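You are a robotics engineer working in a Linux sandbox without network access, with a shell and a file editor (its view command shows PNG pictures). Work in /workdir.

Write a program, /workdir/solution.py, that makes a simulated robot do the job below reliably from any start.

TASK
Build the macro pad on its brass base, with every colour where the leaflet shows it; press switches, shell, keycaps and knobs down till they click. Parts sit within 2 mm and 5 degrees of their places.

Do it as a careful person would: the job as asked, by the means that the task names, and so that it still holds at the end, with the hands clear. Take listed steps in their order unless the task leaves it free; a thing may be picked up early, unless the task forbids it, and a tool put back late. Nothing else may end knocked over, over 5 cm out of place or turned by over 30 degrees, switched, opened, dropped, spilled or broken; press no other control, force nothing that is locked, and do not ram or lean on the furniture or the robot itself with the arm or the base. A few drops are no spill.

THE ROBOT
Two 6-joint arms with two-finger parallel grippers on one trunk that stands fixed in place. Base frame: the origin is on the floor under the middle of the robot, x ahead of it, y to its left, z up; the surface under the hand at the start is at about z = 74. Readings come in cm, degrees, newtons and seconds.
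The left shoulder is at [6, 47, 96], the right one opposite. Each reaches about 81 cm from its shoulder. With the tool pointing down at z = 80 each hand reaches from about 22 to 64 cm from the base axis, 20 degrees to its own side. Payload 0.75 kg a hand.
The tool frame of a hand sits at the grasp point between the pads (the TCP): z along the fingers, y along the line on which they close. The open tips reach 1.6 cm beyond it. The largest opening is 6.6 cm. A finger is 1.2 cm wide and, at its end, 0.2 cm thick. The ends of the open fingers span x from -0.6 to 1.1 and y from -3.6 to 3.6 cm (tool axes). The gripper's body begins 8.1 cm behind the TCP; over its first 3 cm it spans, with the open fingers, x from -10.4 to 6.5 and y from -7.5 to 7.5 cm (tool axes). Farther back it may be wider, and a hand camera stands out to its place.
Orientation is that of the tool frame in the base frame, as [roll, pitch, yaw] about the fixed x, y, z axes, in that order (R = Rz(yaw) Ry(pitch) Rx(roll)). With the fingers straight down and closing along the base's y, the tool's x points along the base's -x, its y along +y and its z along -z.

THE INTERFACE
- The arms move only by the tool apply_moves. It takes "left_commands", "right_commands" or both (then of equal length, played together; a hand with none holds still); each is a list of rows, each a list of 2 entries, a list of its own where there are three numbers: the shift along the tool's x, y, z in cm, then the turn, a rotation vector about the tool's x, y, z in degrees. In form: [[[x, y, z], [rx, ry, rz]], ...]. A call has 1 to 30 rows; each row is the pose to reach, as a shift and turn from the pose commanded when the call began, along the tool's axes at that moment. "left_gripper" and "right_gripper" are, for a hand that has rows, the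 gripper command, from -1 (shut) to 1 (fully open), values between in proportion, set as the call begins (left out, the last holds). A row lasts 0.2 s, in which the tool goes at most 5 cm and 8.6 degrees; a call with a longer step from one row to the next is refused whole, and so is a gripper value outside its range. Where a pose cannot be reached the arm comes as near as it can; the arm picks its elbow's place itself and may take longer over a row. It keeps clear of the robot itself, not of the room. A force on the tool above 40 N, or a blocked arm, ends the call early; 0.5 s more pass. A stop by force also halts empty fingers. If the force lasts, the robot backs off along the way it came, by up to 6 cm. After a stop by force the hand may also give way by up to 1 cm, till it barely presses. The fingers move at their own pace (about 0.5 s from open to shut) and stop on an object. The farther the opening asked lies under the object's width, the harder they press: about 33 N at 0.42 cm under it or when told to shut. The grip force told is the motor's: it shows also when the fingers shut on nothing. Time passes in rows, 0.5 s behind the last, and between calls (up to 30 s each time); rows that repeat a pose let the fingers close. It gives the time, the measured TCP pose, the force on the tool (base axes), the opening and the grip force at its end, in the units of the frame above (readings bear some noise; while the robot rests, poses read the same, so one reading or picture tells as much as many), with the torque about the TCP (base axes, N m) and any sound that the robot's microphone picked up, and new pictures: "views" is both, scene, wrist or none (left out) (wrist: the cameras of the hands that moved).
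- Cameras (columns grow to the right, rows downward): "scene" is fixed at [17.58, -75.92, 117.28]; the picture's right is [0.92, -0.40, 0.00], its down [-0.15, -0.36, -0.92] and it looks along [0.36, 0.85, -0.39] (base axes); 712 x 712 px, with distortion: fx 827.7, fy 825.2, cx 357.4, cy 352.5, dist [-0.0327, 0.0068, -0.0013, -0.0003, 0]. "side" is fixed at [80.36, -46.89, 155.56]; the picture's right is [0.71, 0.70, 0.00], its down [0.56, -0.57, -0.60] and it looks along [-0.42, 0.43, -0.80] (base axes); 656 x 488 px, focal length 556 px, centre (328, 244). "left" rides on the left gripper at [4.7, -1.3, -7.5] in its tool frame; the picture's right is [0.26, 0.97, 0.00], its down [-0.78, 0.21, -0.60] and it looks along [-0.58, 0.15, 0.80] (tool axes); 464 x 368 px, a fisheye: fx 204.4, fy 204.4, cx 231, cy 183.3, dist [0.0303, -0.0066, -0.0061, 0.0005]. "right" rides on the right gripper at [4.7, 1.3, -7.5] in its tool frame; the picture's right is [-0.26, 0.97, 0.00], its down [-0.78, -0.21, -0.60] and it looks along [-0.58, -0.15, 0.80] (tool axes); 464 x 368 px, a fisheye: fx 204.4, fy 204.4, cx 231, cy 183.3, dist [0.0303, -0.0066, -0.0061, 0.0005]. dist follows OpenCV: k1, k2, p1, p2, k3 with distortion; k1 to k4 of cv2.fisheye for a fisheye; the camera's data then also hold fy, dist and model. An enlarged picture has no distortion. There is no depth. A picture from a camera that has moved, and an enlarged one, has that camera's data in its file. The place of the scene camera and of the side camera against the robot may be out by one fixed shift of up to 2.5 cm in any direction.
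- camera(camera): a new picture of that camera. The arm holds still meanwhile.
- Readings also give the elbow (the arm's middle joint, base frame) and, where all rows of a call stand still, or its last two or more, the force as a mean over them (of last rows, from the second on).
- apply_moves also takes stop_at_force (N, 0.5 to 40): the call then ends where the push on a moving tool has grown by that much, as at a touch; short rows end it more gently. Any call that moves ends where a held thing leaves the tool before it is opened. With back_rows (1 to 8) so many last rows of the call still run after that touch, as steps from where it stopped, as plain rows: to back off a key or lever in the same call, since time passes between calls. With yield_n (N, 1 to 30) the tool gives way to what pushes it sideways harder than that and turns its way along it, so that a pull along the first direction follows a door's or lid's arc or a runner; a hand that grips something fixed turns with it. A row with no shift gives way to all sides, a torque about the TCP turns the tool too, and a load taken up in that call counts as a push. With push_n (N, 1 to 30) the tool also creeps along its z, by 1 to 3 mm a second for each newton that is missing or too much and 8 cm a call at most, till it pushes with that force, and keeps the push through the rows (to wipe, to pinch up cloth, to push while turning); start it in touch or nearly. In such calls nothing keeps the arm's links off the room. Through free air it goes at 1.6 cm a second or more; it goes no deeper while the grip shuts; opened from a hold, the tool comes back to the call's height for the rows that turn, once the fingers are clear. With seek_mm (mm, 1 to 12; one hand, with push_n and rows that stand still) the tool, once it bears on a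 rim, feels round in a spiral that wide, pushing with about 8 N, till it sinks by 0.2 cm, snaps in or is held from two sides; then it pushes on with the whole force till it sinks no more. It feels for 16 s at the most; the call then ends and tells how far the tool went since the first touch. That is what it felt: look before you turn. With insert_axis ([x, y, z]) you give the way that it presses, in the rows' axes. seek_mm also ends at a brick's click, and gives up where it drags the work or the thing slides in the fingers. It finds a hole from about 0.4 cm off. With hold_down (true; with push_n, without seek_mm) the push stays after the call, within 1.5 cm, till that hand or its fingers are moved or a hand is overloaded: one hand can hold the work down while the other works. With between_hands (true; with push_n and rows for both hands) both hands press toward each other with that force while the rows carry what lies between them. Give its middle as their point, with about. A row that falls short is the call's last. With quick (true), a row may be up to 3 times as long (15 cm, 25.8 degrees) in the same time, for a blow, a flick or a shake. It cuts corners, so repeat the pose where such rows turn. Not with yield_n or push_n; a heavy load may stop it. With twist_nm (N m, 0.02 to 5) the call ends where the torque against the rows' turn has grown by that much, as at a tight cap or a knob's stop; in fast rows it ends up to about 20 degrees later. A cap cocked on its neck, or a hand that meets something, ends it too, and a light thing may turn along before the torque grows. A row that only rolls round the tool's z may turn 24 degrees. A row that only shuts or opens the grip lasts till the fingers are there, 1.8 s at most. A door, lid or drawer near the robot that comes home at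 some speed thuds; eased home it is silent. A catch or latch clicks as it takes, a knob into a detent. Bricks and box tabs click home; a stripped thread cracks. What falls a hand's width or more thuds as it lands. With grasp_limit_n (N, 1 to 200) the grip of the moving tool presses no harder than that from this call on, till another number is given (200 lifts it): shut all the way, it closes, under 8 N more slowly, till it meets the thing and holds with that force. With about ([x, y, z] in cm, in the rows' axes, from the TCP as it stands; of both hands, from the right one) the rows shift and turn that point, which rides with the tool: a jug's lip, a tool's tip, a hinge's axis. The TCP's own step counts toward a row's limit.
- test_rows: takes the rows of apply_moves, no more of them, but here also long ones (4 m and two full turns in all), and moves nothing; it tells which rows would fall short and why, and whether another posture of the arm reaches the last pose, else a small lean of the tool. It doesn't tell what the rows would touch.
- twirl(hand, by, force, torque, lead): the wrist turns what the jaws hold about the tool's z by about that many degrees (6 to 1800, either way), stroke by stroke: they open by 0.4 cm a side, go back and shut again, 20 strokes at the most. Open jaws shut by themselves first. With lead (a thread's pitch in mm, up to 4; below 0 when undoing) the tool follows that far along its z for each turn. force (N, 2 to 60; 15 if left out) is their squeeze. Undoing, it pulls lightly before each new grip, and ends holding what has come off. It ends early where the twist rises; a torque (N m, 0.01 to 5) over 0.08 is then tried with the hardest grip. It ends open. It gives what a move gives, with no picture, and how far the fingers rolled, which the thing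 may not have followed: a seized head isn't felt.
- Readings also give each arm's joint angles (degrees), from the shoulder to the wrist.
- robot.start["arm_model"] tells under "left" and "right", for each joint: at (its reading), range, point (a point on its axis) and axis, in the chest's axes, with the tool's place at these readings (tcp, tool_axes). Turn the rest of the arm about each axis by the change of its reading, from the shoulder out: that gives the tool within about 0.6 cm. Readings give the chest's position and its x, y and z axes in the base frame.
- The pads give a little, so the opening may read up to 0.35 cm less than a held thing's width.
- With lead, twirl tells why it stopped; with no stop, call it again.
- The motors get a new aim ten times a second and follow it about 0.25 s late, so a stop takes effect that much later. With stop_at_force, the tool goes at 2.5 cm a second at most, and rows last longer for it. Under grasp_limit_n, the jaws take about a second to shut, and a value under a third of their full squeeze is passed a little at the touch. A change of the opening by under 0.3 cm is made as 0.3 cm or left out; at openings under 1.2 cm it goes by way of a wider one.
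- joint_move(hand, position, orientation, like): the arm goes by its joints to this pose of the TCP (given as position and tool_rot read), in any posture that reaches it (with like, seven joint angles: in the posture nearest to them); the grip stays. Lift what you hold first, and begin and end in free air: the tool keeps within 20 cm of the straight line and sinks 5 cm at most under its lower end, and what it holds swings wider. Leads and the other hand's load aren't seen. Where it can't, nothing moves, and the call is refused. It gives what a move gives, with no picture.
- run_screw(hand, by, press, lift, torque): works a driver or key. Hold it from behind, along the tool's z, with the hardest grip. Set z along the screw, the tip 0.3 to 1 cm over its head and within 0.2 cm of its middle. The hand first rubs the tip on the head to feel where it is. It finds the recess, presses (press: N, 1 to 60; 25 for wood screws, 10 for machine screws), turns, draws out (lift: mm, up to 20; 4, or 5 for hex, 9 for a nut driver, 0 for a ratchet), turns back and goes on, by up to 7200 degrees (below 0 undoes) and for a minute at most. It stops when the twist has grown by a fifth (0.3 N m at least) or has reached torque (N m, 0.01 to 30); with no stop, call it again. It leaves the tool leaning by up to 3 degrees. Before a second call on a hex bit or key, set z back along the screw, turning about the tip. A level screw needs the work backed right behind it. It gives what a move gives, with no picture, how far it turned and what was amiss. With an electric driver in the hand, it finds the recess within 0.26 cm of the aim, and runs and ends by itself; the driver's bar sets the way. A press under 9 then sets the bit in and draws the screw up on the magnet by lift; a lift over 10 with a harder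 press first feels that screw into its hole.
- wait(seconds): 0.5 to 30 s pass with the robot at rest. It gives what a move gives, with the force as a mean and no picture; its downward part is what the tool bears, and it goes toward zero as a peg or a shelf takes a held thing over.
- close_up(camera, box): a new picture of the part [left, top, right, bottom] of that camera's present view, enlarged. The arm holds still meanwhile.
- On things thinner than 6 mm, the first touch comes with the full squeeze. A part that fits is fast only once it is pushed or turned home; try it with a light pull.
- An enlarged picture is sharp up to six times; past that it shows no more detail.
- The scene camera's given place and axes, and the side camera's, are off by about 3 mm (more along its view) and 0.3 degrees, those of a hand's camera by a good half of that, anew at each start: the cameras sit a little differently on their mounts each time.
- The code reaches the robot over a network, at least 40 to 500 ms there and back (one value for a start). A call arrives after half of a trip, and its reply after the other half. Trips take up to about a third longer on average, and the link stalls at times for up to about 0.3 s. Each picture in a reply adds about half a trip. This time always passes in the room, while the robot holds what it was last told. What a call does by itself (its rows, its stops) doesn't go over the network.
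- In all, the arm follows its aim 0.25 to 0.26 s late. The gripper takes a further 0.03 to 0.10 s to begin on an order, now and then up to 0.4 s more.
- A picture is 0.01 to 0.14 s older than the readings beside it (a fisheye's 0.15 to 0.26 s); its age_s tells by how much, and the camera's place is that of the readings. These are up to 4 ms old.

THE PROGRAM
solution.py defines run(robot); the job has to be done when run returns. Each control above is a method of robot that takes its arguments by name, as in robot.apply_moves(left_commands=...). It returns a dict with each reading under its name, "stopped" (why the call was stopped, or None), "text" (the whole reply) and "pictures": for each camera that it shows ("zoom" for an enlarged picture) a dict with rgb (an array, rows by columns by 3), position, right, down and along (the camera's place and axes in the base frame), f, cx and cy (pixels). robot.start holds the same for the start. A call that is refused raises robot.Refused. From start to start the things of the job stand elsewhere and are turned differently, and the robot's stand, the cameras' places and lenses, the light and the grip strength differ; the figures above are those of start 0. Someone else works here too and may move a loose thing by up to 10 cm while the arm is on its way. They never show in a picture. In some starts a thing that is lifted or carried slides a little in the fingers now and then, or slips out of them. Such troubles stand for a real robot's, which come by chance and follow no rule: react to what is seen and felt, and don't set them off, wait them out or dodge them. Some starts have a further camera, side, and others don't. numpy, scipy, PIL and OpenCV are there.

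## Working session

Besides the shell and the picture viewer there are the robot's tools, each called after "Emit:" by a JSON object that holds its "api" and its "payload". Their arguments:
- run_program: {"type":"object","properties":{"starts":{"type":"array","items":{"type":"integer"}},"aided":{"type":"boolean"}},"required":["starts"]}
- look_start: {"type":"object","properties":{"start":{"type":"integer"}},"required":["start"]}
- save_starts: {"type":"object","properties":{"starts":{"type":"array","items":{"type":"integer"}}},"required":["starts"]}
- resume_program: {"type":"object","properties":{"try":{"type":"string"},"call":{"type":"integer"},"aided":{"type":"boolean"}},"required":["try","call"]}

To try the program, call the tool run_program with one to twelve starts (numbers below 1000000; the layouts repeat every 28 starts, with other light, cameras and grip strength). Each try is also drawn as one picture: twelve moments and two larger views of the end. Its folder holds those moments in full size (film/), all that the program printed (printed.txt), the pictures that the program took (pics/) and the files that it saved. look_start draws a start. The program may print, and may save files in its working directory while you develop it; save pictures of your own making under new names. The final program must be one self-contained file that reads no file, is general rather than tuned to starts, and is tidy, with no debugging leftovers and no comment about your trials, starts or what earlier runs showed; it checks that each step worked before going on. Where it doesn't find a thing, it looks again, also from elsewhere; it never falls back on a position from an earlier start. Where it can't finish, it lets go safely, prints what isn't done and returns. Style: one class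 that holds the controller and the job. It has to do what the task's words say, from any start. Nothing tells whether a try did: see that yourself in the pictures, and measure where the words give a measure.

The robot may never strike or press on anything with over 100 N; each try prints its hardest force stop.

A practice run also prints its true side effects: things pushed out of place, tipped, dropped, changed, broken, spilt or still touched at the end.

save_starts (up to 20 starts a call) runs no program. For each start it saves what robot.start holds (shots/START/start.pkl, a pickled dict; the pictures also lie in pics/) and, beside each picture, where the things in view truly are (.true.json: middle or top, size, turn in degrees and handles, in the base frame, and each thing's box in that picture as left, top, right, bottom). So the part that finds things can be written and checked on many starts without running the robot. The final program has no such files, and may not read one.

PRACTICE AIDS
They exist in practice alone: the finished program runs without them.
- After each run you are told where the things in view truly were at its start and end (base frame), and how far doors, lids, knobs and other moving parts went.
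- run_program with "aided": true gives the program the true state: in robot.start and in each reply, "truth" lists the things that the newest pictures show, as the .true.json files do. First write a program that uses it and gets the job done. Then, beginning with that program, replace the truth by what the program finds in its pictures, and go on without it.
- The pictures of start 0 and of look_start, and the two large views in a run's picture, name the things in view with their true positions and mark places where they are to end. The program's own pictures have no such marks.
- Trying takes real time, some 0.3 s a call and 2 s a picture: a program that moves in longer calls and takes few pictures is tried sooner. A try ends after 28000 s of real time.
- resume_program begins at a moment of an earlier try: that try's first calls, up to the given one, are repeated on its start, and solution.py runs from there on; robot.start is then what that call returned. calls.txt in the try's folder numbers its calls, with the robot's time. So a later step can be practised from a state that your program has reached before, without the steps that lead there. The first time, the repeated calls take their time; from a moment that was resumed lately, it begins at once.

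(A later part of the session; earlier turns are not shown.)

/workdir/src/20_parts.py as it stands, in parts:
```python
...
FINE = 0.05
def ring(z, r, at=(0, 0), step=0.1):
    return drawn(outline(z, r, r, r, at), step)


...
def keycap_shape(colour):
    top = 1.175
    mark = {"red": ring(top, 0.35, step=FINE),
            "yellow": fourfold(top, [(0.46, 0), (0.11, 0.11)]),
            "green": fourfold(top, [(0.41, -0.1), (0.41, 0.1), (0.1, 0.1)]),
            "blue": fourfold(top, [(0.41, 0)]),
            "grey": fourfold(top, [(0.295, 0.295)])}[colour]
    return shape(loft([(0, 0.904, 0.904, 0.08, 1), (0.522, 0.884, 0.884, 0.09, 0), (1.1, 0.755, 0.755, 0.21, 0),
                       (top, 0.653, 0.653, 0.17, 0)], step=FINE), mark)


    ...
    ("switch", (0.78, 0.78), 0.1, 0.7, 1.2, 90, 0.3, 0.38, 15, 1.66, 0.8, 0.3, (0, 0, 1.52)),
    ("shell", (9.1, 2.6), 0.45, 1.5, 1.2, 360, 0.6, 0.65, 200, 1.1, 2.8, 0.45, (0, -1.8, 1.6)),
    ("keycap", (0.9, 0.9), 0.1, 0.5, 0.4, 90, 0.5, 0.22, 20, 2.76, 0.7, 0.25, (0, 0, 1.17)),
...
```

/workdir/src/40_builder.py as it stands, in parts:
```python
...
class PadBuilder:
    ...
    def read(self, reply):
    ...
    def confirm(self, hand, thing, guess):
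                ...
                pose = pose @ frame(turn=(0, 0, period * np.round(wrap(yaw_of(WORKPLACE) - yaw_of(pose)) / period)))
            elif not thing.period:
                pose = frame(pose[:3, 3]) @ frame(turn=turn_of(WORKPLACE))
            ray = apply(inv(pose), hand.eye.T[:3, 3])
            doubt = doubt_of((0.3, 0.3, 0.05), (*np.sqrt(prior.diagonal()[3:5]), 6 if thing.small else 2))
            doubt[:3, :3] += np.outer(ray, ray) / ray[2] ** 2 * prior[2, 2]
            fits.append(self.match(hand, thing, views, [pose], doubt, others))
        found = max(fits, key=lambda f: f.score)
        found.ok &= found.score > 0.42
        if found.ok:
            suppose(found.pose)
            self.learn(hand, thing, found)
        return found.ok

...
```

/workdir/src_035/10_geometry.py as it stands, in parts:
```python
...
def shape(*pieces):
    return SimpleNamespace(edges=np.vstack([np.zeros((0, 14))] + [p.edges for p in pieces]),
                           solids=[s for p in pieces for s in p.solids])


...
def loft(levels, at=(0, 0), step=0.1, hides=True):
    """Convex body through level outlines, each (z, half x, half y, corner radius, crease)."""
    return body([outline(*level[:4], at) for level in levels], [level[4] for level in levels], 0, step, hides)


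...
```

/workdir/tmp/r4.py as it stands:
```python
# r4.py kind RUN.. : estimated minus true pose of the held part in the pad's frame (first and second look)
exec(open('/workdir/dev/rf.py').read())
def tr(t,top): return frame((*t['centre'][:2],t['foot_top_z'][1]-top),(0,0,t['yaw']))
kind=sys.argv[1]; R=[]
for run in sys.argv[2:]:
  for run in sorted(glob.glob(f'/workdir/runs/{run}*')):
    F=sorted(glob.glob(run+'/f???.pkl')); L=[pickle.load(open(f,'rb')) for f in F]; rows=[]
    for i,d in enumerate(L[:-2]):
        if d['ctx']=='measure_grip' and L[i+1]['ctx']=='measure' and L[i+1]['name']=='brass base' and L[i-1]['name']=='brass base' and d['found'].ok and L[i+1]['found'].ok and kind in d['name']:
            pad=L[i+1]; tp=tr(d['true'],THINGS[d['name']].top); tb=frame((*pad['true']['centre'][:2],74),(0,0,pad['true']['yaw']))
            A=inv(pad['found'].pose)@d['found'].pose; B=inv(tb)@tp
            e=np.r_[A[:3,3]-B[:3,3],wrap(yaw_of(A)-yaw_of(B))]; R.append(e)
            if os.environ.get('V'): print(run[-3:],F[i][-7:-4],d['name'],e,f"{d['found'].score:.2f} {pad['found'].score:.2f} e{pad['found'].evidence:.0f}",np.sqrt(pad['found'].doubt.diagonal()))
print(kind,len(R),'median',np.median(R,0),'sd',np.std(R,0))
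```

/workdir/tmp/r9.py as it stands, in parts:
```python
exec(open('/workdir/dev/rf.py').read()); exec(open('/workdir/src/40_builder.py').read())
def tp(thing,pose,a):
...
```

```bash
cd /workdir && python3 - <<'E'
import re
p='src/20_parts.py'; s=open(p).read()
s=s.replace('''    return shape(loft([(0, 0.904, 0.904, 0.08, 1), (0.522, 0.884, 0.884, 0.09, 0), (1.1, 0.755, 0.755, 0.21, 0),
                       (top, 0.653, 0.653, 0.17, 0)], step=FINE), mark)''','''    return shape(loft([(0, 0.911, 0.911, 0.08, 1), (0.526, 0.891, 0.891, 0.09, 0), (1.109, 0.761, 0.761, 0.21, 0),
                       (top, 0.658, 0.658, 0.17, 0)], step=FINE), mark)''').replace("top = 1.175","top = 1.184")
s=s.replace('''ring(top, 0.35, step=FINE)''','''ring(top, 0.353, step=FINE)''').replace("(0.46, 0), (0.11, 0.11)","(0.464, 0), (0.111, 0.111)").replace("(0.41, -0.1), (0.41, 0.1), (0.1, 0.1)","(0.413, -0.1), (0.413, 0.1), (0.1, 0.1)").replace("[(0.41, 0)]","[(0.413, 0)]").replace("(0.295, 0.295)","(0.297, 0.297)")
s=s.replace("200, 1.1, 2.8, 0.45,","200, 1.1, 2.1, 0.45,")
open(p,'w').write(s)
p='src/40_builder.py'; s=open(p).read()
s=s.replace("found.ok &= found.score > 0.42","found.ok &= found.score > 0.47")
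open(p,'w').write(s)
E
./build.sh dev/hook.py tmp/full.py; cat tmp/ins.py | head -30; cat lg.sh
```

```text
# ins.py RUN kind : one line per insertion: pick z miss, tips depth in part frame, stall heights, outcome
import glob,re,sys,pickle,numpy as np
exec(open('/workdir/dev/rf.py').read()); TIP=np.array([.385,0,1.52])
for run in sorted(glob.glob(f'/workdir/runs/{sys.argv[1]}*')):
    cur=None; out=[]
    for l in open(run+'/log.txt'):
        m=re.search(r'\[(\d+)\] > (seize|insert) (\w+) (\w+ \w+)',l)
        if m and m.group(2)=='seize': cur=m.group(4); zm=None
        if cur is None or sys.argv[2] not in cur: continue
        if m and m.group(2)=='insert': out.append(f'\n{run[-3:]} {m.group(1):>4} {cur[:9]:9} pick {zm}')
        if not out and 'lower' not in l: continue
        m=re.search(r'lower \d+ \(0, 0.08\) \[([^\]]*)\]',l)
        if m: zm=m.group(1).split()[2]
        if not out: continue
        m=re.search(r' v(\d+) measure_grip',l)
        if m:
            d=pickle.load(open(f'{run}/f{int(m.group(1)):03d}.pkl','rb')); tips=apply(inv(d['found'].pose)@d['others'][0],TIP)[2]; sc=d['found'].score
        m=re.search(r'lower \d+ \(0\.\d+, 0.2, 0.5\) \[([^\]]*)\]',l)
        if m:
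            v=[float(x) for x in m.group(1).split()]
            out.append((f' tips {tips:.2f} s{sc:.2f}' if out[-1][0]=='\n' else '')+f' h{v[2]:.2f}')
        m=re.search(r'bear (\d+) dz (\S+)',l)
        if m: out.append(f' b{m.group(1)}:{m.group(2)}')
        if 'SOUND' in l: out.append(' SNAP')
        if '> tap' in l: out.append(' tap')
        if 'SITS' in l: out.append(' '+re.sub(r'\s+',' ',l.strip()[5:]).replace('[ ','[').replace(' ]',']'))
        if 'TROUBLE' in l: out.append(' !'+l.split(': ',1)[1].strip()[-22:])
    print(''.join(out),end='')
print()
#!/bin/bash
# lg.sh run_start from to : log lines between two call numbers
d=$(ls -d /workdir/runs/*$1* | tail -1)
awk -v a=$2 -v b=$3 '{ if (match($0,/\[[0-9]+\]/)) n=substr($0,RSTART+1,RLENGTH-2)+0; if (n>=a && n<=b) print }' $d/log.txt | grep -v "${4:-MOVED}" | sed -e 's/^ *//' -e 's/  */ /g' -e 's/\[ /[/g' -e 's/ \]/]/g' | cut -c1-170
```

Emit:
{"api": "run_program", "payload": {"starts": [202,209,183,184,185,188,189,190], "aided": true}}

```text
start 202: the program ran to its end; ended at 1301 s after 883 calls; force stops 0; side effects: none; picture: runs/037_start202/film.png
truly, at the start (base frame, cm): green pad board middle [59.9, 33.7, 76.4], turned -78.0 degrees; silver pad plate middle [68.1, 31.5, 75.4], turned -90.0 degrees; cream pad shell middle [51.9, 31.5, 76.0], turned -90.0 degrees; teal pad switch middle [61.5, -25.7, 75.8], turned -90.0 degrees; orange pad switch middle [61.5, -13.1, 75.8], turned -90.0 degrees; purple pad switch middle [61.5, -29.9, 75.8], turned -90.0 degrees; pink pad switch middle [61.5, -17.3, 75.8], turned -90.0 degrees; white pad switch middle [61.5, -21.5, 75.8], turned -90.0 degrees; red pad keycap middle [56.5, -17.1, 75.0], turned -90.0 degrees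; yellow pad keycap middle [56.5, -30.3, 75.0], turned -90.0 degrees; green pad keycap middle [56.5, -21.5, 75.0], turned -90.0 degrees; blue pad keycap middle [56.5, -12.7, 75.0], turned -90.0 degrees; grey pad keycap middle [56.5, -25.9, 75.0], turned -90.0 degrees; gold pad knob middle [51.5, -25.0, 75.1], turned -90.0 degrees; silver pad knob middle [51.5, -18.0, 75.1], turned -90.0 degrees; black key parts tray middle [56.5, -21.5, 74.7], turned -90.0 degrees
truly, at the end (base frame, cm): green pad board middle [53.2, 4.4, 76.7], turned -95.0 degrees; silver pad plate middle [53.2, 4.4, 76.0], turned -95.0 degrees; cream pad shell middle [53.2, 4.4, 75.9], turned -96.0 degrees; teal pad switch middle [53.8, 10.8, 76.3], turned -95.0 degrees; orange pad switch middle [53.6, 8.9, 76.3], turned -95.0 degrees; purple pad switch middle [53.4, 7.0, 76.3], turned -95.0 degrees; pink pad switch middle [53.3, 5.1, 76.3], turned -95.0 degrees; white pad switch middle [53.1, 3.2, 76.3], turned -95.0 degrees; red pad keycap middle [53.8, 10.8, 77.3], turned -96.0 degrees; yellow pad keycap middle [53.1, -28.6, 75.0], turned -77.0 degrees; green pad keycap middle [56.3, -21.3, 75.0], turned -89.0 degrees; blue pad keycap middle [56.3, -12.5, 75.0], turned -89.0 degrees; grey pad keycap middle [59.2, -25.2, 75.0], turned -78.0 degrees; gold pad knob middle [51.5, -24.8, 75.1], turned -89.0 degrees; silver pad knob middle [51.3, -17.8, 75.1], turned -89.0 degrees; black key parts tray middle [56.4, -21.3, 74.7], turned -89.0 degrees
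Try 1: the white switch doesn't slide into its place.
Try 2: stopped in row 5 (right hand): the held thing left the tool; the commanded pose is now the measured one.
Try 3: the white switch doesn't slide into its place.
Try 1: stopped in row 6 (right hand): the held thing left the tool; the commanded pose is now the measured one.
Try 2: the yellow keycap isn't where it was.
Try 3: the yellow keycap isn't where it was.
Try 4: the fingers don't get round the yellow keycap.
Try 5: the yellow keycap isn't where it was.
Try 6: the yellow keycap isn't where it was.
Try 1: the fingers don't get round the black key tray.
Not done: fitting the yellow keycap, fitting the green keycap, fitting the blue keycap, fitting the grey keycap, fitting the gold knob, fitting the silver knob.

start 209: the program ran to its end; ended at 1611 s after 1057 calls; force stops 0; side effects: none; picture: runs/037_start209/film.png
truly, at the start (base frame, cm): green pad board middle [55.0, 21.5, 76.4], turned -90.0 degrees; silver pad plate middle [63.1, 21.5, 75.4], turned -90.0 degrees; cream pad shell middle [46.9, 21.5, 76.0], turned -90.0 degrees; teal pad switch middle [56.5, -35.7, 75.8], turned -90.0 degrees; orange pad switch middle [56.5, -23.1, 75.8], turned -90.0 degrees; purple pad switch middle [56.5, -39.9, 75.8], turned -90.0 degrees; pink pad switch middle [56.5, -27.3, 75.8], turned -90.0 degrees; white pad switch middle [56.5, -31.5, 75.8], turned -90.0 degrees; red pad keycap middle [51.5, -27.1, 75.0], turned -90.0 degrees; yellow pad keycap middle [51.5, -40.3, 75.0], turned -90.0 degrees; green pad keycap middle [51.5, -31.5, 75.0], turned -90.0 degrees; blue pad keycap middle [51.5, -22.7, 75.0], turned -90.0 degrees; grey pad keycap middle [51.5, -35.9, 75.0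], turned -90.0 degrees; gold pad knob middle [46.5, -35.0, 75.1], turned -90.0 degrees; silver pad knob middle [46.5, -28.0, 75.1], turned -90.0 degrees; brass pad base middle [49.0, -5.0, 75.1], turned -90.0 degrees
truly, at the end (base frame, cm): green pad board middle [48.8, -4.7, 76.7], turned -85.0 degrees; silver pad plate middle [48.8, -4.7, 76.0], turned -85.0 degrees; cream pad shell middle [48.9, -4.7, 75.9], turned -85.0 degrees; teal pad switch middle [48.2, 1.7, 76.3], turned -84.0 degrees; orange pad switch middle [48.4, -0.2, 76.3], turned -85.0 degrees; purple pad switch middle [48.6, -2.1, 76.3], turned -85.0 degrees; pink pad switch middle [48.8, -4.0, 76.3], turned -84.0 degrees; white pad switch middle [49.0, -5.9, 76.3], turned -85.0 degrees; red pad keycap middle [48.2, 1.7, 77.3], turned -85.0 degrees; yellow pad keycap middle [48.4, -0.2, 77.3], turned -85.0 degrees; green pad keycap middle [48.6, -2.1, 77.3], turned -85.0 degrees; blue pad keycap middle [48.8, -4.0, 77.3], turned -85.0 degrees; grey pad keycap middle [49.0, -5.9, 77.3], turned -85.0 degrees; gold pad knob middle [49.2, -8.6, 77.6], turned -87.0 degrees; silver pad knob middle [49.5, -11.4, 77.6], turned -87.0 degrees; black key parts tray middle [50.9, -31.5, 74.7], turned -91.0 degrees
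Try 1: the teal switch doesn't lie in its place.
Try 2: stopped in row 4 (right hand): the held thing left the tool; the commanded pose is now the measured one.
The macro pad is built.

start 183: the program ran to its end; ended at 2114 s after 1247 calls; force stops 0; side effects: none; picture: runs/037_start183/film.png
truly, at the start (base frame, cm): green pad board middle [55.0, 36.5, 76.4], turned -90.0 degrees; silver pad plate middle [63.1, 36.5, 75.4], turned -90.0 degrees; cream pad shell middle [46.9, 36.5, 76.0], turned -90.0 degrees; teal pad switch middle [56.5, -20.7, 75.8], turned -90.0 degrees; orange pad switch middle [56.5, -8.1, 75.8], turned -90.0 degrees; purple pad switch middle [56.5, -24.9, 75.8], turned -90.0 degrees; pink pad switch middle [56.5, -12.3, 75.8], turned -90.0 degrees; white pad switch middle [56.5, -16.5, 75.8], turned -90.0 degrees; red pad keycap middle [51.5, -12.1, 75.0], turned -90.0 degrees; yellow pad keycap middle [51.5, -25.3, 75.0], turned -90.0 degrees; green pad keycap middle [51.5, -16.5, 75.0], turned -90.0 degrees; blue pad keycap middle [51.5, -7.7, 75.0], turned -90.0 degrees; grey pad keycap middle [51.5, -20.9, 75.0], turned -90.0 degrees; gold pad knob middle [46.5, -20.0, 75.1], turned -90.0 degrees; silver pad knob middle [46.5, -13.0, 75.1], turned -90.0 degrees; brass pad base middle [49.0, 10.0, 75.1], turned -90.0 degrees
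truly, at the end (base frame, cm): green pad board middle [49.0, 9.8, 76.7], turned -94.0 degrees; silver pad plate middle [49.0, 9.8, 76.0], turned -94.0 degrees; cream pad shell middle [49.0, 9.8, 75.9], turned -94.0 degrees; teal pad switch middle [49.4, 16.2, 76.3], turned -94.0 degrees; orange pad switch middle [49.3, 14.3, 76.3], turned -94.0 degrees; purple pad switch middle [49.2, 12.4, 76.3], turned -94.0 degrees; pink pad switch middle [49.0, 10.5, 76.3], turned -94.0 degrees; white pad switch middle [48.9, 8.6, 76.3], turned -94.0 degrees; red pad keycap middle [49.4, 16.2, 77.3], turned -94.0 degrees; yellow pad keycap middle [49.3, 14.3, 77.3], turned -95.0 degrees; green pad keycap middle [49.2, 12.4, 77.3], turned -95.0 degrees; blue pad keycap middle [49.0, 10.5, 77.3], turned -94.0 degrees; grey pad keycap middle [48.9, 8.6, 77.3], turned -94.0 degrees; gold pad knob middle [48.7, 5.9, 77.6], turned -94.0 degrees; silver pad knob middle [48.6, 3.1, 77.6], turned -95.0 degrees; black case parts tray middle [55.2, 36.0, 74.7], turned -92.0 degrees
Try 1: the orange switch doesn't slide into its place.
Try 2: the orange switch doesn't slide into its place.
Try 1: the red keycap doesn't go down.
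Try 2: the red keycap was gripped too low.
The macro pad is built.

start 184: the program ran to its end; ended at 1422 s after 951 calls; force stops 1, the hardest at 46 N; side effects: none; picture: runs/037_start184/film.png
truly, at the start (base frame, cm): green pad board middle [60.0, 31.5, 76.4], turned -90.0 degrees; silver pad plate middle [68.1, 31.5, 75.4], turned -90.0 degrees; cream pad shell middle [51.9, 31.5, 76.0], turned -90.0 degrees; teal pad switch middle [61.5, -25.7, 75.8], turned -90.0 degrees; orange pad switch middle [61.5, -13.1, 75.8], turned -90.0 degrees; purple pad switch middle [61.5, -29.9, 75.8], turned -90.0 degrees; pink pad switch middle [61.5, -17.3, 75.8], turned -90.0 degrees; white pad switch middle [61.5, -21.5, 75.8], turned -90.0 degrees; red pad keycap middle [56.5, -17.1, 75.0], turned -90.0 degrees; yellow pad keycap middle [56.5, -30.3, 75.0], turned -90.0 degrees; green pad keycap middle [56.5, -21.5, 75.0], turned -90.0 degrees; blue pad keycap middle [56.5, -12.7, 75.0], turned -90.0 degrees; grey pad keycap middle [56.5, -25.9, 75.0], turned -90.0 degrees; gold pad knob middle [51.5, -25.0, 75.1], turned -90.0 degrees; silver pad knob middle [51.5, -18.0, 75.1], turned -90.0 degrees; brass pad base middle [54.0, 5.0, 75.1], turned -90.0 degrees
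truly, at the end (base frame, cm): green pad board middle [53.8, 4.7, 76.7], turned -94.0 degrees; silver pad plate middle [53.8, 4.7, 76.0], turned -94.0 degrees; cream pad shell middle [53.8, 4.7, 75.9], turned -94.0 degrees; teal pad switch middle [54.2, 11.1, 76.3], turned -94.0 degrees; orange pad switch middle [54.1, 9.2, 76.3], turned -94.0 degrees; purple pad switch middle [54.0, 7.3, 76.3], turned -94.0 degrees; pink pad switch middle [53.8, 5.4, 76.3], turned -94.0 degrees; white pad switch middle [53.7, 3.5, 76.3], turned -94.0 degrees; red pad keycap middle [57.1, 0.9, 74.6], turned -94.0 degrees; yellow pad keycap middle [56.3, -30.3, 75.0], turned -89.0 degrees; green pad keycap middle [56.2, -21.5, 75.0], turned -89.0 degrees; blue pad keycap middle [56.1, -12.7, 75.0], turned -90.0 degrees; grey pad keycap middle [56.3, -25.9, 75.0], turned -89.0 degrees; gold pad knob middle [51.3, -25.0, 75.1], turned -89.0 degrees; silver pad knob middle [51.2, -18.1, 75.1], turned -89.0 degrees; black key parts tray middle [56.3, -21.5, 74.7], turned -89.0 degrees
Try 1: the teal switch doesn't slide into its place.
Try 1: the purple switch doesn't slide into its place.
Try 2: the purple switch doesn't slide into its place.
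Try 3: the purple switch doesn't slide into its place.
Try 1: the pink switch doesn't slide into its place.
Try 1: stopped in row 16 (right hand): the held thing left the tool; the commanded pose is now the measured one.
Try 2: the red keycap isn't where it was.
Try 3: stopped in row 4 (right hand): the force on the tool passed its limit at 46 N (the readings are from after the stop); the commanded pose is now the measured one.
Try 4: the red keycap isn't where it was.
Try 5: the red keycap isn't where it was.
Try 6: the red keycap isn't where it was.
Not done: fitting the red keycap, fitting the yellow keycap, fitting the green keycap, fitting the blue keycap, fitting the grey keycap, fitting the gold knob, fitting the silver knob.

start 185: the program ran to its end; ended at 1890 s after 1155 calls; force stops 0; side effects: none; picture: runs/037_start185/film.png
truly, at the start (base frame, cm): green pad board middle [60.0, 31.5, 76.4], turned -90.0 degrees; silver pad plate middle [68.1, 31.5, 75.4], turned -90.0 degrees; cream pad shell middle [51.9, 31.5, 76.0], turned -90.0 degrees; teal pad switch middle [61.0, -26.1, 75.8], turned -92.0 degrees; orange pad switch middle [61.5, -13.5, 75.8], turned -92.0 degrees; purple pad switch middle [60.8, -30.3, 75.8], turned -92.0 degrees; pink pad switch middle [61.3, -17.7, 75.8], turned -92.0 degrees; white pad switch middle [61.2, -21.9, 75.8], turned -92.0 degrees; red pad keycap middle [56.3, -17.3, 75.0], turned -92.0 degrees; yellow pad keycap middle [55.8, -30.5, 75.0], turned -92.0 degrees; green pad keycap middle [56.2, -21.7, 75.0], turned -92.0 degrees; blue pad keycap middle [56.5, -12.9, 75.0], turned -92.0 degrees; grey pad keycap middle [56.0, -26.1, 75.0], turned -92.0 degrees; gold pad knob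 middle [51.0, -25.0, 75.1], turned -92.0 degrees; silver pad knob middle [51.3, -18.0, 75.1], turned -92.0 degrees; brass pad base middle [54.0, 5.0, 75.1], turned -90.0 degrees
truly, at the end (base frame, cm): green pad board middle [53.7, 4.7, 76.7], turned -93.0 degrees; silver pad plate middle [53.7, 4.7, 76.0], turned -93.0 degrees; cream pad shell middle [53.7, 4.7, 75.9], turned -93.0 degrees; teal pad switch middle [54.0, 11.1, 76.3], turned -93.0 degrees; orange pad switch middle [53.9, 9.2, 76.3], turned -93.0 degrees; purple pad switch middle [53.8, 7.3, 76.3], turned -93.0 degrees; pink pad switch middle [53.7, 5.4, 76.3], turned -93.0 degrees; white pad switch middle [53.6, 3.5, 76.3], turned -93.0 degrees; red pad keycap middle [54.0, 11.1, 77.3], turned -93.0 degrees; yellow pad keycap middle [53.9, 9.2, 77.3], turned -94.0 degrees; green pad keycap middle [53.8, 7.3, 77.3], turned -94.0 degrees; blue pad keycap middle [53.7, 5.4, 77.3], turned -94.0 degrees; grey pad keycap middle [53.6, 3.5, 77.3], turned -94.0 degrees; gold pad knob middle [53.5, 0.8, 77.6], turned -100.0 degrees; silver pad knob middle [53.3, -2.0, 77.6], turned -99.0 degrees; black key parts tray middle [56.0, -22.2, 74.7], turned -93.0 degrees
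Try 1: stopped in row 4 (left hand): the held thing left the tool; the commanded pose is now the measured one.
Try 1: the grey keycap isn't where it was.
The macro pad is built.

start 188: the program ran to its end; ended at 1499 s after 963 calls; force stops 0; side effects: none; picture: runs/037_start188/film.png
truly, at the start (base frame, cm): green pad board middle [55.0, 31.5, 76.4], turned -90.0 degrees; silver pad plate middle [63.1, 31.5, 75.4], turned -90.0 degrees; cream pad shell middle [45.8, 27.3, 76.2], turned -69.0 degrees; teal pad switch middle [56.5, -25.7, 75.8], turned -90.0 degrees; orange pad switch middle [56.5, -13.1, 75.8], turned -90.0 degrees; purple pad switch middle [56.5, -29.9, 75.8], turned -90.0 degrees; pink pad switch middle [56.5, -17.3, 75.8], turned -90.0 degrees; white pad switch middle [56.5, -21.5, 75.8], turned -90.0 degrees; red pad keycap middle [51.5, -17.1, 75.0], turned -90.0 degrees; yellow pad keycap middle [51.5, -30.3, 75.0], turned -90.0 degrees; green pad keycap middle [51.5, -21.5, 75.0], turned -90.0 degrees; blue pad keycap middle [51.5, -12.7, 75.0], turned -90.0 degrees; grey pad keycap middle [51.5, -25.9, 75.0], turned -90.0 degrees; gold pad knob middle [46.5, -25.0, 75.1], turned -90.0 degrees; silver pad knob middle [46.5, -18.0, 75.1], turned -90.0 degrees; black key parts tray middle [51.5, -21.5, 74.7], turned -90.0 degrees
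truly, at the end (base frame, cm): green pad board middle [48.6, 4.6, 76.7], turned -96.0 degrees; silver pad plate middle [48.6, 4.6, 76.0], turned -96.0 degrees; cream pad shell middle [48.6, 4.6, 75.9], turned -97.0 degrees; teal pad switch middle [49.3, 11.0, 76.3], turned -96.0 degrees; orange pad switch middle [49.1, 9.1, 76.3], turned -96.0 degrees; purple pad switch middle [48.9, 7.2, 76.3], turned -96.0 degrees; pink pad switch middle [48.7, 5.3, 76.3], turned -97.0 degrees; white pad switch middle [48.5, 3.4, 76.3], turned -96.0 degrees; red pad keycap middle [49.3, 11.0, 77.3], turned -97.0 degrees; yellow pad keycap middle [49.1, 9.1, 77.3], turned -97.0 degrees; green pad keycap middle [48.9, 7.2, 77.3], turned -97.0 degrees; blue pad keycap middle [48.7, 5.3, 77.3], turned -97.0 degrees; grey pad keycap middle [48.5, 3.4, 77.3], turned -97.0 degrees; gold pad knob middle [48.2, 0.7, 77.6], turned -96.0 degrees; silver pad knob middle [47.9, -2.1, 77.6], turned -96.0 degrees; black key parts tray middle [51.3, -21.4, 74.7], turned -90.0 degrees
Try 1: the orange switch doesn't slide into its place.
The macro pad is built.

start 189: the program ran to its end; ended at 1448 s after 1034 calls; force stops 0; side effects: none; picture: runs/037_start189/film.png
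truly, at the start (base frame, cm): green pad board middle [55.0, 26.5, 76.4], turned -90.0 degrees; silver pad plate middle [63.1, 26.5, 75.4], turned -90.0 degrees; cream pad shell middle [46.9, 26.5, 76.0], turned -90.0 degrees; teal pad switch middle [56.7, -30.5, 75.8], turned -88.0 degrees; orange pad switch middle [56.1, -17.9, 75.8], turned -88.0 degrees; purple pad switch middle [56.9, -34.7, 75.8], turned -88.0 degrees; pink pad switch middle [56.3, -22.1, 75.8], turned -88.0 degrees; white pad switch middle [56.5, -26.3, 75.8], turned -88.0 degrees; red pad keycap middle [51.3, -22.2, 75.0], turned -88.0 degrees; yellow pad keycap middle [51.9, -35.3, 75.0], turned -88.0 degrees; green pad keycap middle [51.5, -26.6, 75.0], turned -88.0 degrees; blue pad keycap middle [51.1, -17.8, 75.0], turned -88.0 degrees; grey pad keycap middle [51.7, -31.0, 75.0], turned -88.0 degrees; gold pad knob middle [46.6, -30.3, 75.1], turned -88.0 degrees; silver pad knob middle [46.3, -23.3, 75.1], turned -88.0 degrees; brass pad base middle [49.0, 0.0, 75.1], turned -90.0 degrees
truly, at the end (base frame, cm): green pad board middle [48.1, -0.8, 76.7], turned -94.0 degrees; silver pad plate middle [48.1, -0.8, 76.0], turned -94.0 degrees; cream pad shell middle [48.1, -0.7, 75.9], turned -94.0 degrees; teal pad switch middle [48.5, 5.6, 76.3], turned -94.0 degrees; orange pad switch middle [48.4, 3.7, 76.3], turned -94.0 degrees; purple pad switch middle [48.3, 1.8, 76.3], turned -94.0 degrees; pink pad switch middle [48.2, -0.1, 76.3], turned -94.0 degrees; white pad switch middle [48.0, -2.0, 76.3], turned -94.0 degrees; red pad keycap middle [48.5, 5.6, 77.3], turned -94.0 degrees; yellow pad keycap middle [48.4, 3.7, 77.3], turned -94.0 degrees; green pad keycap middle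 [48.3, 1.8, 77.3], turned -94.0 degrees; blue pad keycap middle [48.2, -0.1, 77.3], turned -94.0 degrees; grey pad keycap middle [48.0, -2.0, 77.3], turned -94.0 degrees; gold pad knob middle [47.9, -4.7, 77.6], turned -90.0 degrees; silver pad knob middle [47.7, -7.5, 77.6], turned -75.0 degrees; black key parts tray middle [51.1, -26.8, 74.7], turned -88.0 degrees
Try 1: the grip on the green board missed.
Try 1: the grip on the black case tray missed.
The macro pad is built.

start 190: the program ran to its end; ended at 1845 s after 1043 calls; force stops 0; side effects: none; picture: runs/037_start190/film.png
truly, at the start (base frame, cm): green pad board middle [59.7, 33.2, 76.4], turned -91.0 degrees; silver pad plate middle [67.8, 33.0, 75.4], turned -91.0 degrees; cream pad shell middle [51.6, 33.4, 76.0], turned -91.0 degrees; teal pad switch middle [60.5, -26.4, 75.8], turned -90.0 degrees; orange pad switch middle [60.5, -13.8, 75.8], turned -90.0 degrees; purple pad switch middle [60.4, -30.6, 75.8], turned -90.0 degrees; pink pad switch middle [60.5, -18.0, 75.8], turned -90.0 degrees; white pad switch middle [60.5, -22.2, 75.8], turned -90.0 degrees; red pad keycap middle [55.5, -17.8, 75.0], turned -90.0 degrees; yellow pad keycap middle [55.4, -31.0, 75.0], turned -90.0 degrees; green pad keycap middle [55.5, -22.2, 75.0], turned -90.0 degrees; blue pad keycap middle [55.5, -13.4, 75.0], turned -90.0 degrees; grey pad keycap middle [55.5, -26.6, 75.0], turned -90.0 degrees; gold pad knob middle [50.5, -25.7, 75.1], turned -90.0 degrees; silver pad knob middle [50.5, -18.7, 75.1], turned -90.0 degrees; brass pad base middle [54.0, 5.0, 75.1], turned -90.0 degrees
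truly, at the end (base frame, cm): green pad board middle [52.8, 4.3, 76.7], turned -94.0 degrees; silver pad plate middle [52.8, 4.3, 76.0], turned -94.0 degrees; cream pad shell middle [52.9, 4.3, 75.9], turned -94.0 degrees; teal pad switch middle [53.3, 10.7, 76.3], turned -94.0 degrees; orange pad switch middle [53.1, 8.8, 76.3], turned -94.0 degrees; purple pad switch middle [53.0, 6.9, 76.3], turned -94.0 degrees; pink pad switch middle [52.9, 5.0, 76.3], turned -94.0 degrees; white pad switch middle [52.8, 3.1, 76.3], turned -94.0 degrees; red pad keycap middle [53.3, 10.7, 77.3], turned -95.0 degrees; yellow pad keycap middle [53.1, 8.8, 77.3], turned -94.0 degrees; green pad keycap middle [53.0, 6.9, 77.3], turned -95.0 degrees; blue pad keycap middle [52.9, 5.0, 77.3], turned -94.0 degrees; grey pad keycap middle [52.8, 3.1, 77.3], turned -94.0 degrees; gold pad knob middle [52.6, 0.4, 77.6], turned -95.0 degrees; silver pad knob middle [52.4, -2.4, 77.6], turned -94.0 degrees; black key parts tray middle [54.9, -22.3, 74.7], turned -91.0 degrees
Try 1: the fingers don't get round the black case tray.
Try 2: the grip on the black case tray missed.
The macro pad is built.
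```

```bash
cd /workdir; python3 -W ignore tmp/ins.py 037 switch | cut -c1-170
```

```text
183  262 teal swit pick -0.03 tips 0.25 s0.46 h0.17 True [-0. 0.02 -0.16 0.] 0 tap SNAP b8:-0.16
183  372 orange sw pick 0.03 tips 0.48 s0.50 h0.53 h0.55 !t slide into its place
183  407 orange sw pick 0.03 tips 0.43 s0.50 h0.47 h0.48 !t slide into its place
183  470 orange sw pick -0.12 tips 0.40 s0.50 h0.10 True [-0.01 0.06 -0.16 0.] 0 tap SNAP b8:-0.14
183  528 purple sw pick 0.03 tips 0.42 s0.46 h0.47 h0.10 True [-0.01 0.09 -0.16 0.] 0 tap SNAP b8:-0.14
183  585 pink swit pick -0.09 tips 0.31 s0.45 h0.18 True [-0.01 0.02 -0.16 1.] 0 tap SNAP b8:-0.13
183  652 white swi pick -0.09 tips 0.38 s0.43 h0.20 True [-0.02 0.06 -0.16 1.] 0 tap SNAP b8:-0.10
184  292 teal swit pick -0.07 tips 0.32 s0.51 h0.50 h0.48 !t slide into its place
184  329 teal swit pick -0.07 tips 0.27 s0.53 h0.46 h0.18 True [-0. 0.02 -0.16 0.] 0 tap SNAP b8:-0.11
184  379 orange sw pick -0.08 tips 0.51 s0.52 h0.17 True [-0.01 -0.04 -0.16 -1.] 0 tap SNAP b8:-0.09
184  434 purple sw pick 0.07 tips 0.44 s0.48 h0.53 h0.48 !t slide into its place
184  463 purple sw pick 0.07 tips 0.36 s0.47 h0.55 h0.44 !t slide into its place
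184  516 purple sw pick -0.09 tips 0.53 s0.47 h0.51 h0.49 !t slide into its place
184  543 purple sw pick -0.09 tips 0.54 s0.46 h0.16 True [-0.01 -0.01 -0.16 0.] 0 tap SNAP b8:-0.15
184  600 pink swit pick -0.06 tips 0.34 s0.46 h0.52 h0.52 !t slide into its place
184  632 pink swit pick -0.06 tips 0.22 s0.48 h0.43 True [-0.01 0.02 -0.16 -1.] 0 tap SNAP b8:-0.12
184  690 white swi pick -0.06 tips 0.23 s0.45 h0.22 True [-0.02 -0.04 -0.16 -1.] 0 tap SNAP b8:-0.16
185  326 teal swit pick -0.04 tips 0.35 s0.49 h0.07 True [-0. -0.01 -0.16 1.] 0 tap SNAP b8:-0.08
185  378 orange sw pick -0.14 tips 0.43 s0.47 h0.16 True [-0.01 0.02 -0.16 0.] 0 tap SNAP b8:-0.12
185  435 purple sw pick -0.02 tips 0.40 s0.44 h0.37 h0.15 True [-0.01 0.05 -0.16 0.] 0 tap SNAP b8:-0.13
185  493 pink swit pick -0.06 tips 0.34 s0.44 h0.20 True [-0.02 0.09 -0.16 0.] 0 tap SNAP b8:-0.10
185  547 white swi pick -0.01 tips 0.45 s0.42 h0.21 True [0.08 0.02 -0.16 0.] 0 tap SNAP b8:-0.12
188  230 teal swit pick -0.05 tips 0.37 s0.54 h0.07 True [-0.02 0.06 -0.16 1.] 0 tap SNAP b8:-0.13
188  312 orange sw pick -0.01 tips 0.33 s0.50 h0.46 h0.47 !t slide into its place
188  337 orange sw pick -0.01 tips 0.30 s0.53 h0.15 True [-0.02 -0.01 -0.16 0.] 0 tap SNAP b8:-0.17
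188  389 purple sw pick -0.08 tips 0.33 s0.50 h0.50 h0.13 True [0.08 0.02 -0.16 0.] 0 tap SNAP b8:-0.13
188  446 pink swit pick -0. tips 0.42 s0.47 h0.50 h0.11 True [-0.01 0.06 -0.16 1.] 0 tap SNAP b8:-0.13
188  506 white swi pick -0.15 tips 0.26 s0.48 h0.22 True [-0.01 0.09 -0.16 1.] 0 tap SNAP b8:-0.12
189  270 teal swit pick 0.02 tips 0.41 s0.52 h0.19 True [0. 0.12 -0.16 0.] 0 tap SNAP b8:-0.12
189  365 orange sw pick -0.04 tips 0.39 s0.51 h0.11 True [-0.01 0.06 -0.16 0.] 0 tap SNAP b8:-0.11
189  419 purple sw pick 0.05 tips 0.64 s0.47 h0.12 True [-0.01 0.09 -0.16 0.] 0 tap SNAP b8:-0.14
189  486 pink swit pick 0.06 tips 0.43 s0.45 h0.17 True [-0.01 0.02 -0.16 -1.] 0 tap SNAP b8:-0.17
189  540 white swi pick 0. tips 0.42 s0.45 h0.18 True [-0.12 0.06 -0.16 0.] 0 tap SNAP b8:-0.12
190  324 teal swit pick -0.08 tips 0.28 s0.49 h0.19 True [0. 0. -0.16 0.] 0 tap SNAP b8:-0.13
190  373 orange sw pick -0.04 tips 0.58 s0.48 h0.16 True [0.1 0. -0.16 1.] 0 tap SNAP b8:-0.14
190  421 purple sw pick -0.06 tips 0.28 s0.45 h0.21 True [-0.01 0.1 -0.16 0.] 0 tap SNAP b8:-0.13
190  473 pink swit pick -0.07 tips 0.30 s0.44 h0.20 True [-0.01 0.1 -0.16 0.] 0 tap SNAP b8:-0.09
190  540 white swi pick 0.07 tips 0.40 s0.43 h0.20 True [0.08 0.1 -0.16 0.] 0 tap SNAP
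202  239 teal swit pick 0.05 tips 0.43 s0.52 h0.47 h0.09 True [-0.01 0.04 -0.16 -0.] 0 tap SNAP b8:-0.13
202  292 orange sw pick -0. tips 0.21 s0.51 h0.25 True [-0.01 0.04 -0.16 -0.] 0 tap SNAP b8:-0.11
202  348 purple sw pick 0.02 tips 0.38 s0.47 h0.55 h0.12 True [-0.01 0.04 -0.16 -0.] 0 tap SNAP b8:-0.10
202  408 pink swit pick -0.15 tips 0.18 s0.48 h0.57 h0.27 True [-0.01 0.04 -0.16 -0.] 0 tap SNAP b8:-0.11
202  461 white swi pick 0.05 tips 0.78 s0.41 h0.56 h0.52 !t slide into its place
202  484 white swi pick 0.05 !s now the measured one False [-0.12 0.04 -0.16 -0.] 23
202  524 white swi pick -0.08 tips 0.67 s0.43 h0.54 h0.52 !t slide into its place
202  552 white swi pick -0.08 tips 0.57 s0.46 h0.18 True [-0.12 0.04 -0.16 -0.] 0 tap SNAP b8:-0.11
209  254 teal swit pick -0.12 tips 0.51 s0.47 h0.43 h0.03 False [-0.01 -0.04 -0.16 -0.] 19 !esn't lie in its place False [-0.01 -0.04 -0.16 -0.] 19 !s now the measured on
209  370 orange sw pick 0.02 tips 0.45 s0.46 h0.06 True [-0.01 -0.04 -0.16 1.] 0 tap SNAP b8:-0.10
209  417 purple sw pick -0. tips 0.47 s0.41 h0.41 h0.09 True [-0.02 0.06 -0.16 -0.] 0 tap SNAP b8:-0.10
209  491 pink swit pick -0.09 tips 0.44 s0.41 h0.16 True [-0.02 0.06 -0.16 -0.] 0 tap SNAP b8:-0.10
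209  552 white swi pick -0.11 tips 0.31 s0.41 h0.63 h0.12 True [-0.02 0.06 -0.16 -0.] 0 tap SNAP b8:-0.12
```

```bash
cd /workdir && python3 -W ignore tmp/ins.py 035 switch | cut -c1-150 | awk '{n++; if ($0 ~ /h0\.[3-9]/) s++} END {print n, s}'; python3 -W ignore tmp/r4.py switch 035; python3 -W ignore tmp/r4.py switch 037;python3 -W ignore tmp/r4.py keycap 037; cat tmp/dr.py; python3 -W ignore tmp/dr.py 035;  python3 -W ignore tmp/dr.py 037; ./lg.sh 037_start184 434 545
```

```text
58 16
switch 57 median [ 0.03 -0.04 -0.02  0.13] sd [0.05 0.05 0.05 0.48]
switch 62 median [ 0.06 -0.05 -0.04  0.06] sd [0.08 0.06 0.05 0.39]
keycap 33 median [-0.03 -0.04 -0.12  0.77] sd [0.06 0.07 0.06 0.46]
# dr.py RUN : lateral miss (where - goal) after align and after the first final lower, by kind
import glob,re,sys,numpy as np
np.set_printoptions(precision=2,suppress=True,linewidth=200)
R={}
for run in sorted(glob.glob(f'/workdir/runs/{sys.argv[1]}*')):
    cur=None
    for l in open(run+'/log.txt'):
        m=re.search(r'> insert \w+ \w+ (\w+)',l)
        if m: cur=m.group(1); al=None; n=0
        m=re.search(r'lower (\d+) \(([^)]*\)?[^)]*)\) \[([^\]]*)\]',l)
        if m and cur:
            v=np.array(m.group(3).split(),float)
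            if m.group(2).endswith('0.04'): al=v; n+=1
            elif m.group(2).endswith('0.5') and al is not None: R.setdefault(cur,[]).append(np.r_[n,al,v]); cur=None
for k,v in R.items():
    v=np.array(v); print(k,len(v),'aligns',v[:,0].mean().round(2)); print('  align',np.median(v[:,1:7],0),v[:,1:7].std(0)); print('  final',np.median(v[:,7:],0),v[:,7:].std(0))
board 12 aligns 1.5
  align [ 0.01 -0.01  0.91  0.17  0.06  0.01] [0.06 0.05 0.12 0.53 0.32 0.06]
  final [-0.01 -0.05  0.06  0.16  0.15  0.16] [0.04 0.04 0.03 0.37 0.17 0.21]
plate 17 aligns 1.65
  align [ 0.02 -0.02  2.24  0.47  0.23 -0.02] [0.1  0.02 0.13 0.29 0.33 0.07]
  final [ 0.02 -0.07  0.16  0.56  0.4   0.14] [0.1  0.06 0.23 0.37 0.29 0.23]
switch 57 aligns 1.58
  align [ 0.01  0.02  0.87 -0.76  0.31 -0.01] [0.03 0.03 0.14 0.51 0.24 0.14]
  final [ 0.    0.01  0.19 -0.78  0.45 -0.04] [0.04 0.06 0.15 0.54 0.24 0.1 ]
shell 11 aligns 2.27
  align [ 0.   -0.01  2.86  0.68  0.35 -0.02] [0.05 0.03 0.58 0.43 0.24 0.16]
  final [-0.01 -0.06  0.17  0.87  0.33  0.07] [0.04 0.04 0.05 0.22 0.13 0.12]
keycap 51 aligns 1.41
  align [ 0.02  0.02  0.72 -1.    0.52  0.01] [0.03 0.02 0.08 0.4  0.21 0.08]
  final [ 0.03  0.03  0.08 -1.1   0.59 -0.1 ] [0.03 0.04 0.14 0.41 0.22 0.1 ]
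knob 18 aligns 1.17
  align [ 0.02  0.03  1.04 -1.24  0.71 -0.02] [0.02 0.02 0.08 0.34 0.2  0.09]
  final [ 0.04  0.04  0.05 -1.3   0.79 -0.07] [0.05 0.04 0.03 0.38 0.22 0.13]
board 8 aligns 1.38
  align [0.01 0.   0.99 0.66 0.22 0.02] [0.04 0.01 0.1  0.25 0.16 0.11]
  final [ 0.01 -0.06  0.07  0.55  0.35  0.1 ] [0.03 0.05 0.03 0.28 0.2  0.13]
plate 8 aligns 2.25
  align [ 0.   -0.03  0.78  0.53  0.27  0.07] [0.02 0.02 0.22 0.42 0.18 0.09]
  final [-0.02 -0.04  0.04  0.78  0.45  0.06] [0.03 0.05 0.03 0.41 0.19 0.1 ]
switch 50 aligns 1.34
  align [ 0.01  0.01  0.83 -0.72  0.3   0.03] [0.02 0.03 0.08 0.47 0.21 0.12]
  final [ 0.02  0.08  0.21 -0.69  0.4  -0.05] [0.06 0.08 0.17 0.43 0.21 0.11]
shell 8 aligns 1.75
  align [-0.01 -0.01  2.09  0.26  0.21 -0.04] [0.09 0.09 0.34 0.57 0.2  0.13]
  final [ 0.   -0.06  0.16  0.67  0.16 -0.06] [0.04 0.04 0.02 0.47 0.18 0.11]
keycap 32 aligns 2.03
  align [ 0.01  0.02  0.69 -1.01  0.42  0.  ] [0.03 0.04 0.23 0.4  0.18 0.12]
  final [ 0.02  0.05  0.01 -0.98  0.5  -0.07] [0.05 0.05 0.09 0.41 0.2  0.1 ]
knob 12 aligns 1.17
  align [-0.01  0.03  1.02 -1.06  0.66 -0.01] [0.02 0.02 0.09 0.32 0.19 0.14]
  final [ 0.04  0.04  0.06 -1.27  0.72  0.  ] [0.05 0.04 0.05 0.27 0.2  0.09]
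[434] v118 measure_grip purple switch [54.56 -36.31 76.31 -1.42 0.07 -88.03] d [-0.03 -0.1 -0.01 -1.42 -0.03 0.22] 0.46 e107 0.1s 
[434] > insert right purple switch
[436] v119 measure_grip purple switch [27.87 -0.32 78.55 -0.53 0.57 -88.11] d [-0. 0. -0.02 -0.09 0.43 0.18] 0.48 e119 0.1s 
[438] v120 measure brass base [28.15 -2.81 73.97 -0.07 -0.12 -88.16] d [-0.02 -0.11 -0.04 -0.08 -0.15 -0.19] 0.69 e716 0.1s 
[438] v121 measure brass base [28.15 -2.82 73.97 -0.07 -0.25 -88.16] d [0. -0. -0. 0. -0.13 -0.01] 0.69 e723 1.3s 
err [-0.14 0.07 0.01 -0.04] tilt 0.0/0 hand [-0.21 0.2 -0.51 -3.06 -0.16 0.79]
[443] lower 5 (1.7000000000000002, 0.12) [-0.05 0.08 1.76 -1.04 0.31 -0.05] [-0.6 0.1 1.3] 1.48
[444] v122 measure_grip purple switch [28. -0.1 77.46 -0.96 0.82 -87.88] d [-0.01 -0.01 0.02 0.07 0.48 0.19] 0.48 e118 0.1s 
[446] v123 measure brass base [28.16 -2.76 74. 0.03 -0.1 -88.13] d [0.01 -0.03 -0.01 0.02 -0.13 -0.09] 0.66 e697 0.2s 
err [-0.14 0.07 0.01 -0.06] tilt 0.0/0 hand [-0.21 0.22 -0.51 -2.99 -0.13 0.82]
[453] lower 7 (0.9, 0.04) [-0. -0.03 0.74 -1.26 0.57 0.18] [1.3 3.1 0.7] 1.48
[457] lower 4 (0.15, 0.2, 0.5) [0.08 0.19 0.53 -0.85 0.58 0.] [-4.5 -6.6 9.7] 1.48
[457] > stir right
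[459] v124 measure_grip purple switch [28.3 0.16 76.17 -0.79 0.25 -88.11] d [0.01 -0.01 0.06 -0.16 -0.06 0.05] 0.49 e123 0.1s 
[461] lower 2 (0.15, 0.2, 0.5) [0.18 0.26 0.48 -1.1 0.41 -0.06] [0.6 0.3 12.8] 1.48
[461] TROUBLE in insert: the purple switch doesn't slide into its place
[461] > recover
== assemble purple switch: call 463 t 670
[463] > assemble purple switch
[463] > ready_pad right
[463] > insert right purple switch
[466] v125 measure_grip purple switch [28.12 -0.18 78.73 -0.12 -0.11 -88.04] d [0.01 0.02 -0.02 0.36 -0.18 0.17] 0.49 e124 0.1s 
[468] v126 measure brass base [28.16 -2.85 73.96 -0.01 -0.23 -88.09] d [0. -0.12 -0.05 -0.02 -0.27 -0.02] 0.70 e732 0.1s 
[468] v127 measure brass base [28.17 -2.85 73.95 0.11 -0.54 -88.05] d [0.01 0. -0.01 0.13 -0.31 0.03] 0.71 e741 1.7s 
err [-0.15 0.06 0.01 -0.09] tilt 0.0/0 hand [-0.2 0.22 -0.5 -2.93 -0.07 0.7]
[471] lower 3 (1.7000000000000002, 0.12) [-0.05 -0.04 1.69 -0.15 0.12 -0.16] [1.5 1.4 0.9] 1.48
[472] v128 measure_grip purple switch [28. -0.22 77.41 -0.03 0.36 -88.23] d [-0.01 -0.02 0.04 0.11 0.21 0.02] 0.47 e114 0.1s 
[474] v129 measure brass base [28.13 -2.75 74.01 -0.04 -0.17 -88.14] d [-0.02 -0. -0. -0.05 -0.2 -0.05] 0.67 e692 0.1s 
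err [-0.15 0.06 0.01 -0.11] tilt 0.0/0 hand [-0.18 0.22 -0.49 -2.82 -0.05 0.72]
[478] lower 4 (0.9, 0.04) [-0. 0. 0.93 -0.21 0.23 -0.01] [-1.3 -2.6 0.4] 1.48
[481] lower 3 (0.15, 0.2, 0.5) [0.07 0.11 0.55 0.08 0.04 0.1] [-1.1 -2.3 9.1] 1.48
[481] > stir right
[483] v130 measure_grip purple switch [28.19 0.12 76.16 -1.12 0.43 -88.36] d [0. -0.03 0.04 -1.61 0.54 -0.36] 0.48 e127 0.1s 
[485] lower 2 (0.15, 0.2, 0.5) [0.15 0.28 0.44 -0.02 0.12 -0.11] [2.2 3.9 11.] 1.48
[485] TROUBLE in insert: the purple switch doesn't slide into its place
[485] > recover
[487] > put_down right
[492] lower 3 (0.8, 0.05) [0.04 -0. 0.85 -0. 0.05 0.08] [-3.9 -0.5 0.9] 1.48
[495] lower 3 (0, 0.2) [0.02 -0.03 0.06 0.1 -0.05 0.07] [-2.1 0.3 3.2] 1.48
[495] > let_go right
== assemble purple switch: call 498 t 726
[498] > assemble purple switch
[498] > lies_ready right purple switch
[498] > look_out right [54.74 -36.12 74.]
[502] v131 confirm purple switch [54.48 -36.1 74.87 -0.35 -0.11 -87.43] d [0.01 0.02 -0.33 -0.35 -0.1 2.57] 0.64 e75 0.1s 
err [-0.42 0.05 0. 0.57] tilt 0.2/0 hand [-0.18 0.22 -0.47 -2.7 -0.05 0.72]
[502] > ready_pad right
[502] > seize right purple switch hold [0. 0. 0.58 0. 0. 0.] cost -0.19
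[505] v132 measure purple switch [54.72 -36.06 74.96 -0.57 0.2 -88.06] d [0.24 -0.01 0.06 -0.35 0.29 -0.64] 0.52 e139 0.1s 
[505] v133 measure purple switch [54.72 -36.06 74.96 -0.59 0.26 -88.1] d [-0. -0. 0. -0.03 0.06 -0.04] 0.52 e139 0.4s 
err [-0.18 0.06 0.03 0.06] tilt 0.4/0 hand [-0.21 0.22 -0.49 -2.62 -0.49 0.82]
[508] lower 3 (np.float64(1.7400000000000002), 0.2) [0.01 0.04 1.67 0.25 -0.88 0.09] [-2.5 -0.9 0.7] 2.79
[509] v134 measure purple switch [54.72 -36.04 74.97 -0.39 -0.21 -88.06] d [-0. 0. 0.03 -0.01 0.01 -0.12] 0.48 e133 0.0s 
err [-0.18 0.06 0.04 0.01] tilt 0.4/0 hand [-0.21 0.22 -0.51 -2.59 -0.5 0.87]
[513] lower 4 (0, 0.08) [-0.04 0.02 -0.09 0.25 -0.59 -0.02] [0.3 0.2 0.] 2.79
grip 1.29 [2.4 0.2 4.7]
[516] v135 measure_grip purple switch [54.71 -36.14 76.12 -0.91 0.41 -87.68] d [-0. -0.11 -0.07 -0.43 0.23 0.3] 0.46 e89 0.1s 
[516] > insert right purple switch
[519] v136 measure_grip purple switch [27.96 -0.3 78.54 -0.91 0.69 -88.17] d [-0.01 0.01 -0.02 -0.35 0.2 0.21] 0.48 e96 0.1s 
[521] v137 measure brass base [28.14 -2.81 73.98 0.03 0.39 -88.24] d [-0.01 -0.06 -0.03 0.02 0.36 -0.11] 0.67 e649 0.1s 
[521] v138 measure brass base [28.12 -2.81 73.99 -0. 0.81 -88.24] d [-0.01 -0. 0.01 -0.03 0.42 0.] 0.66 e647 1.2s 
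err [-0.15 0.05 0.01 -0.13] tilt 0.0/0 hand [-0.22 0.18 -0.51 -3.23 -0.16 0.71]
[525] lower 4 (1.7000000000000002, 0.12) [-0.02 0.04 1.74 -1.01 0.42 0.11] [-0.3 0.1 1.9] 1.29
[526] v139 measure_grip purple switch [28.04 -0.17 77.45 -0.83 0.24 -88.12] d [-0. -0.01 0.03 0.17 -0.22 -0.1] 0.47 e98 0.1s 
[528] v140 measure brass base [28.14 -2.77 73.97 0.09 0.35 -88.18] d [-0.01 -0.02 -0.04 0.07 0.31 -0.05] 0.66 e627 0.1s 
err [-0.14 0.05 0.01 -0.13] tilt 0.0/0 hand [-0.22 0.2 -0.48 -3.41 -0.19 0.74]
[533] lower 5 (0.9, 0.04) [0.01 0.04 0.75 -0.89 0.52 -0.16] [-0.8 -1.8 0.4] 1.29
[537] lower 4 (0.15, 0.2, 0.5) [-0.04 0.17 0.51 -0.59 0.33 -0.05] [-2.6 -2.3 11.] 1.29
[537] > stir right
[539] v141 measure_grip purple switch [28.14 0.15 76.18 -0.02 -0.2 -88.34] d [0.01 0.01 -0.01 0.26 -0.48 -0.28] 0.44 e86 0.1s 
[541] lower 2 (0.15, 0.2, 0.5) [0.06 0.31 0.49 -0.04 -0.04 -0.11] [-0.9 -2.4 15.] 1.29
[541] TROUBLE in insert: the purple switch doesn't slide into its place
[541] > recover
== assemble purple switch: call 543 t 796
[543] > assemble purple switch
[543] > ready_pad right
[543] > insert right purple switch
```

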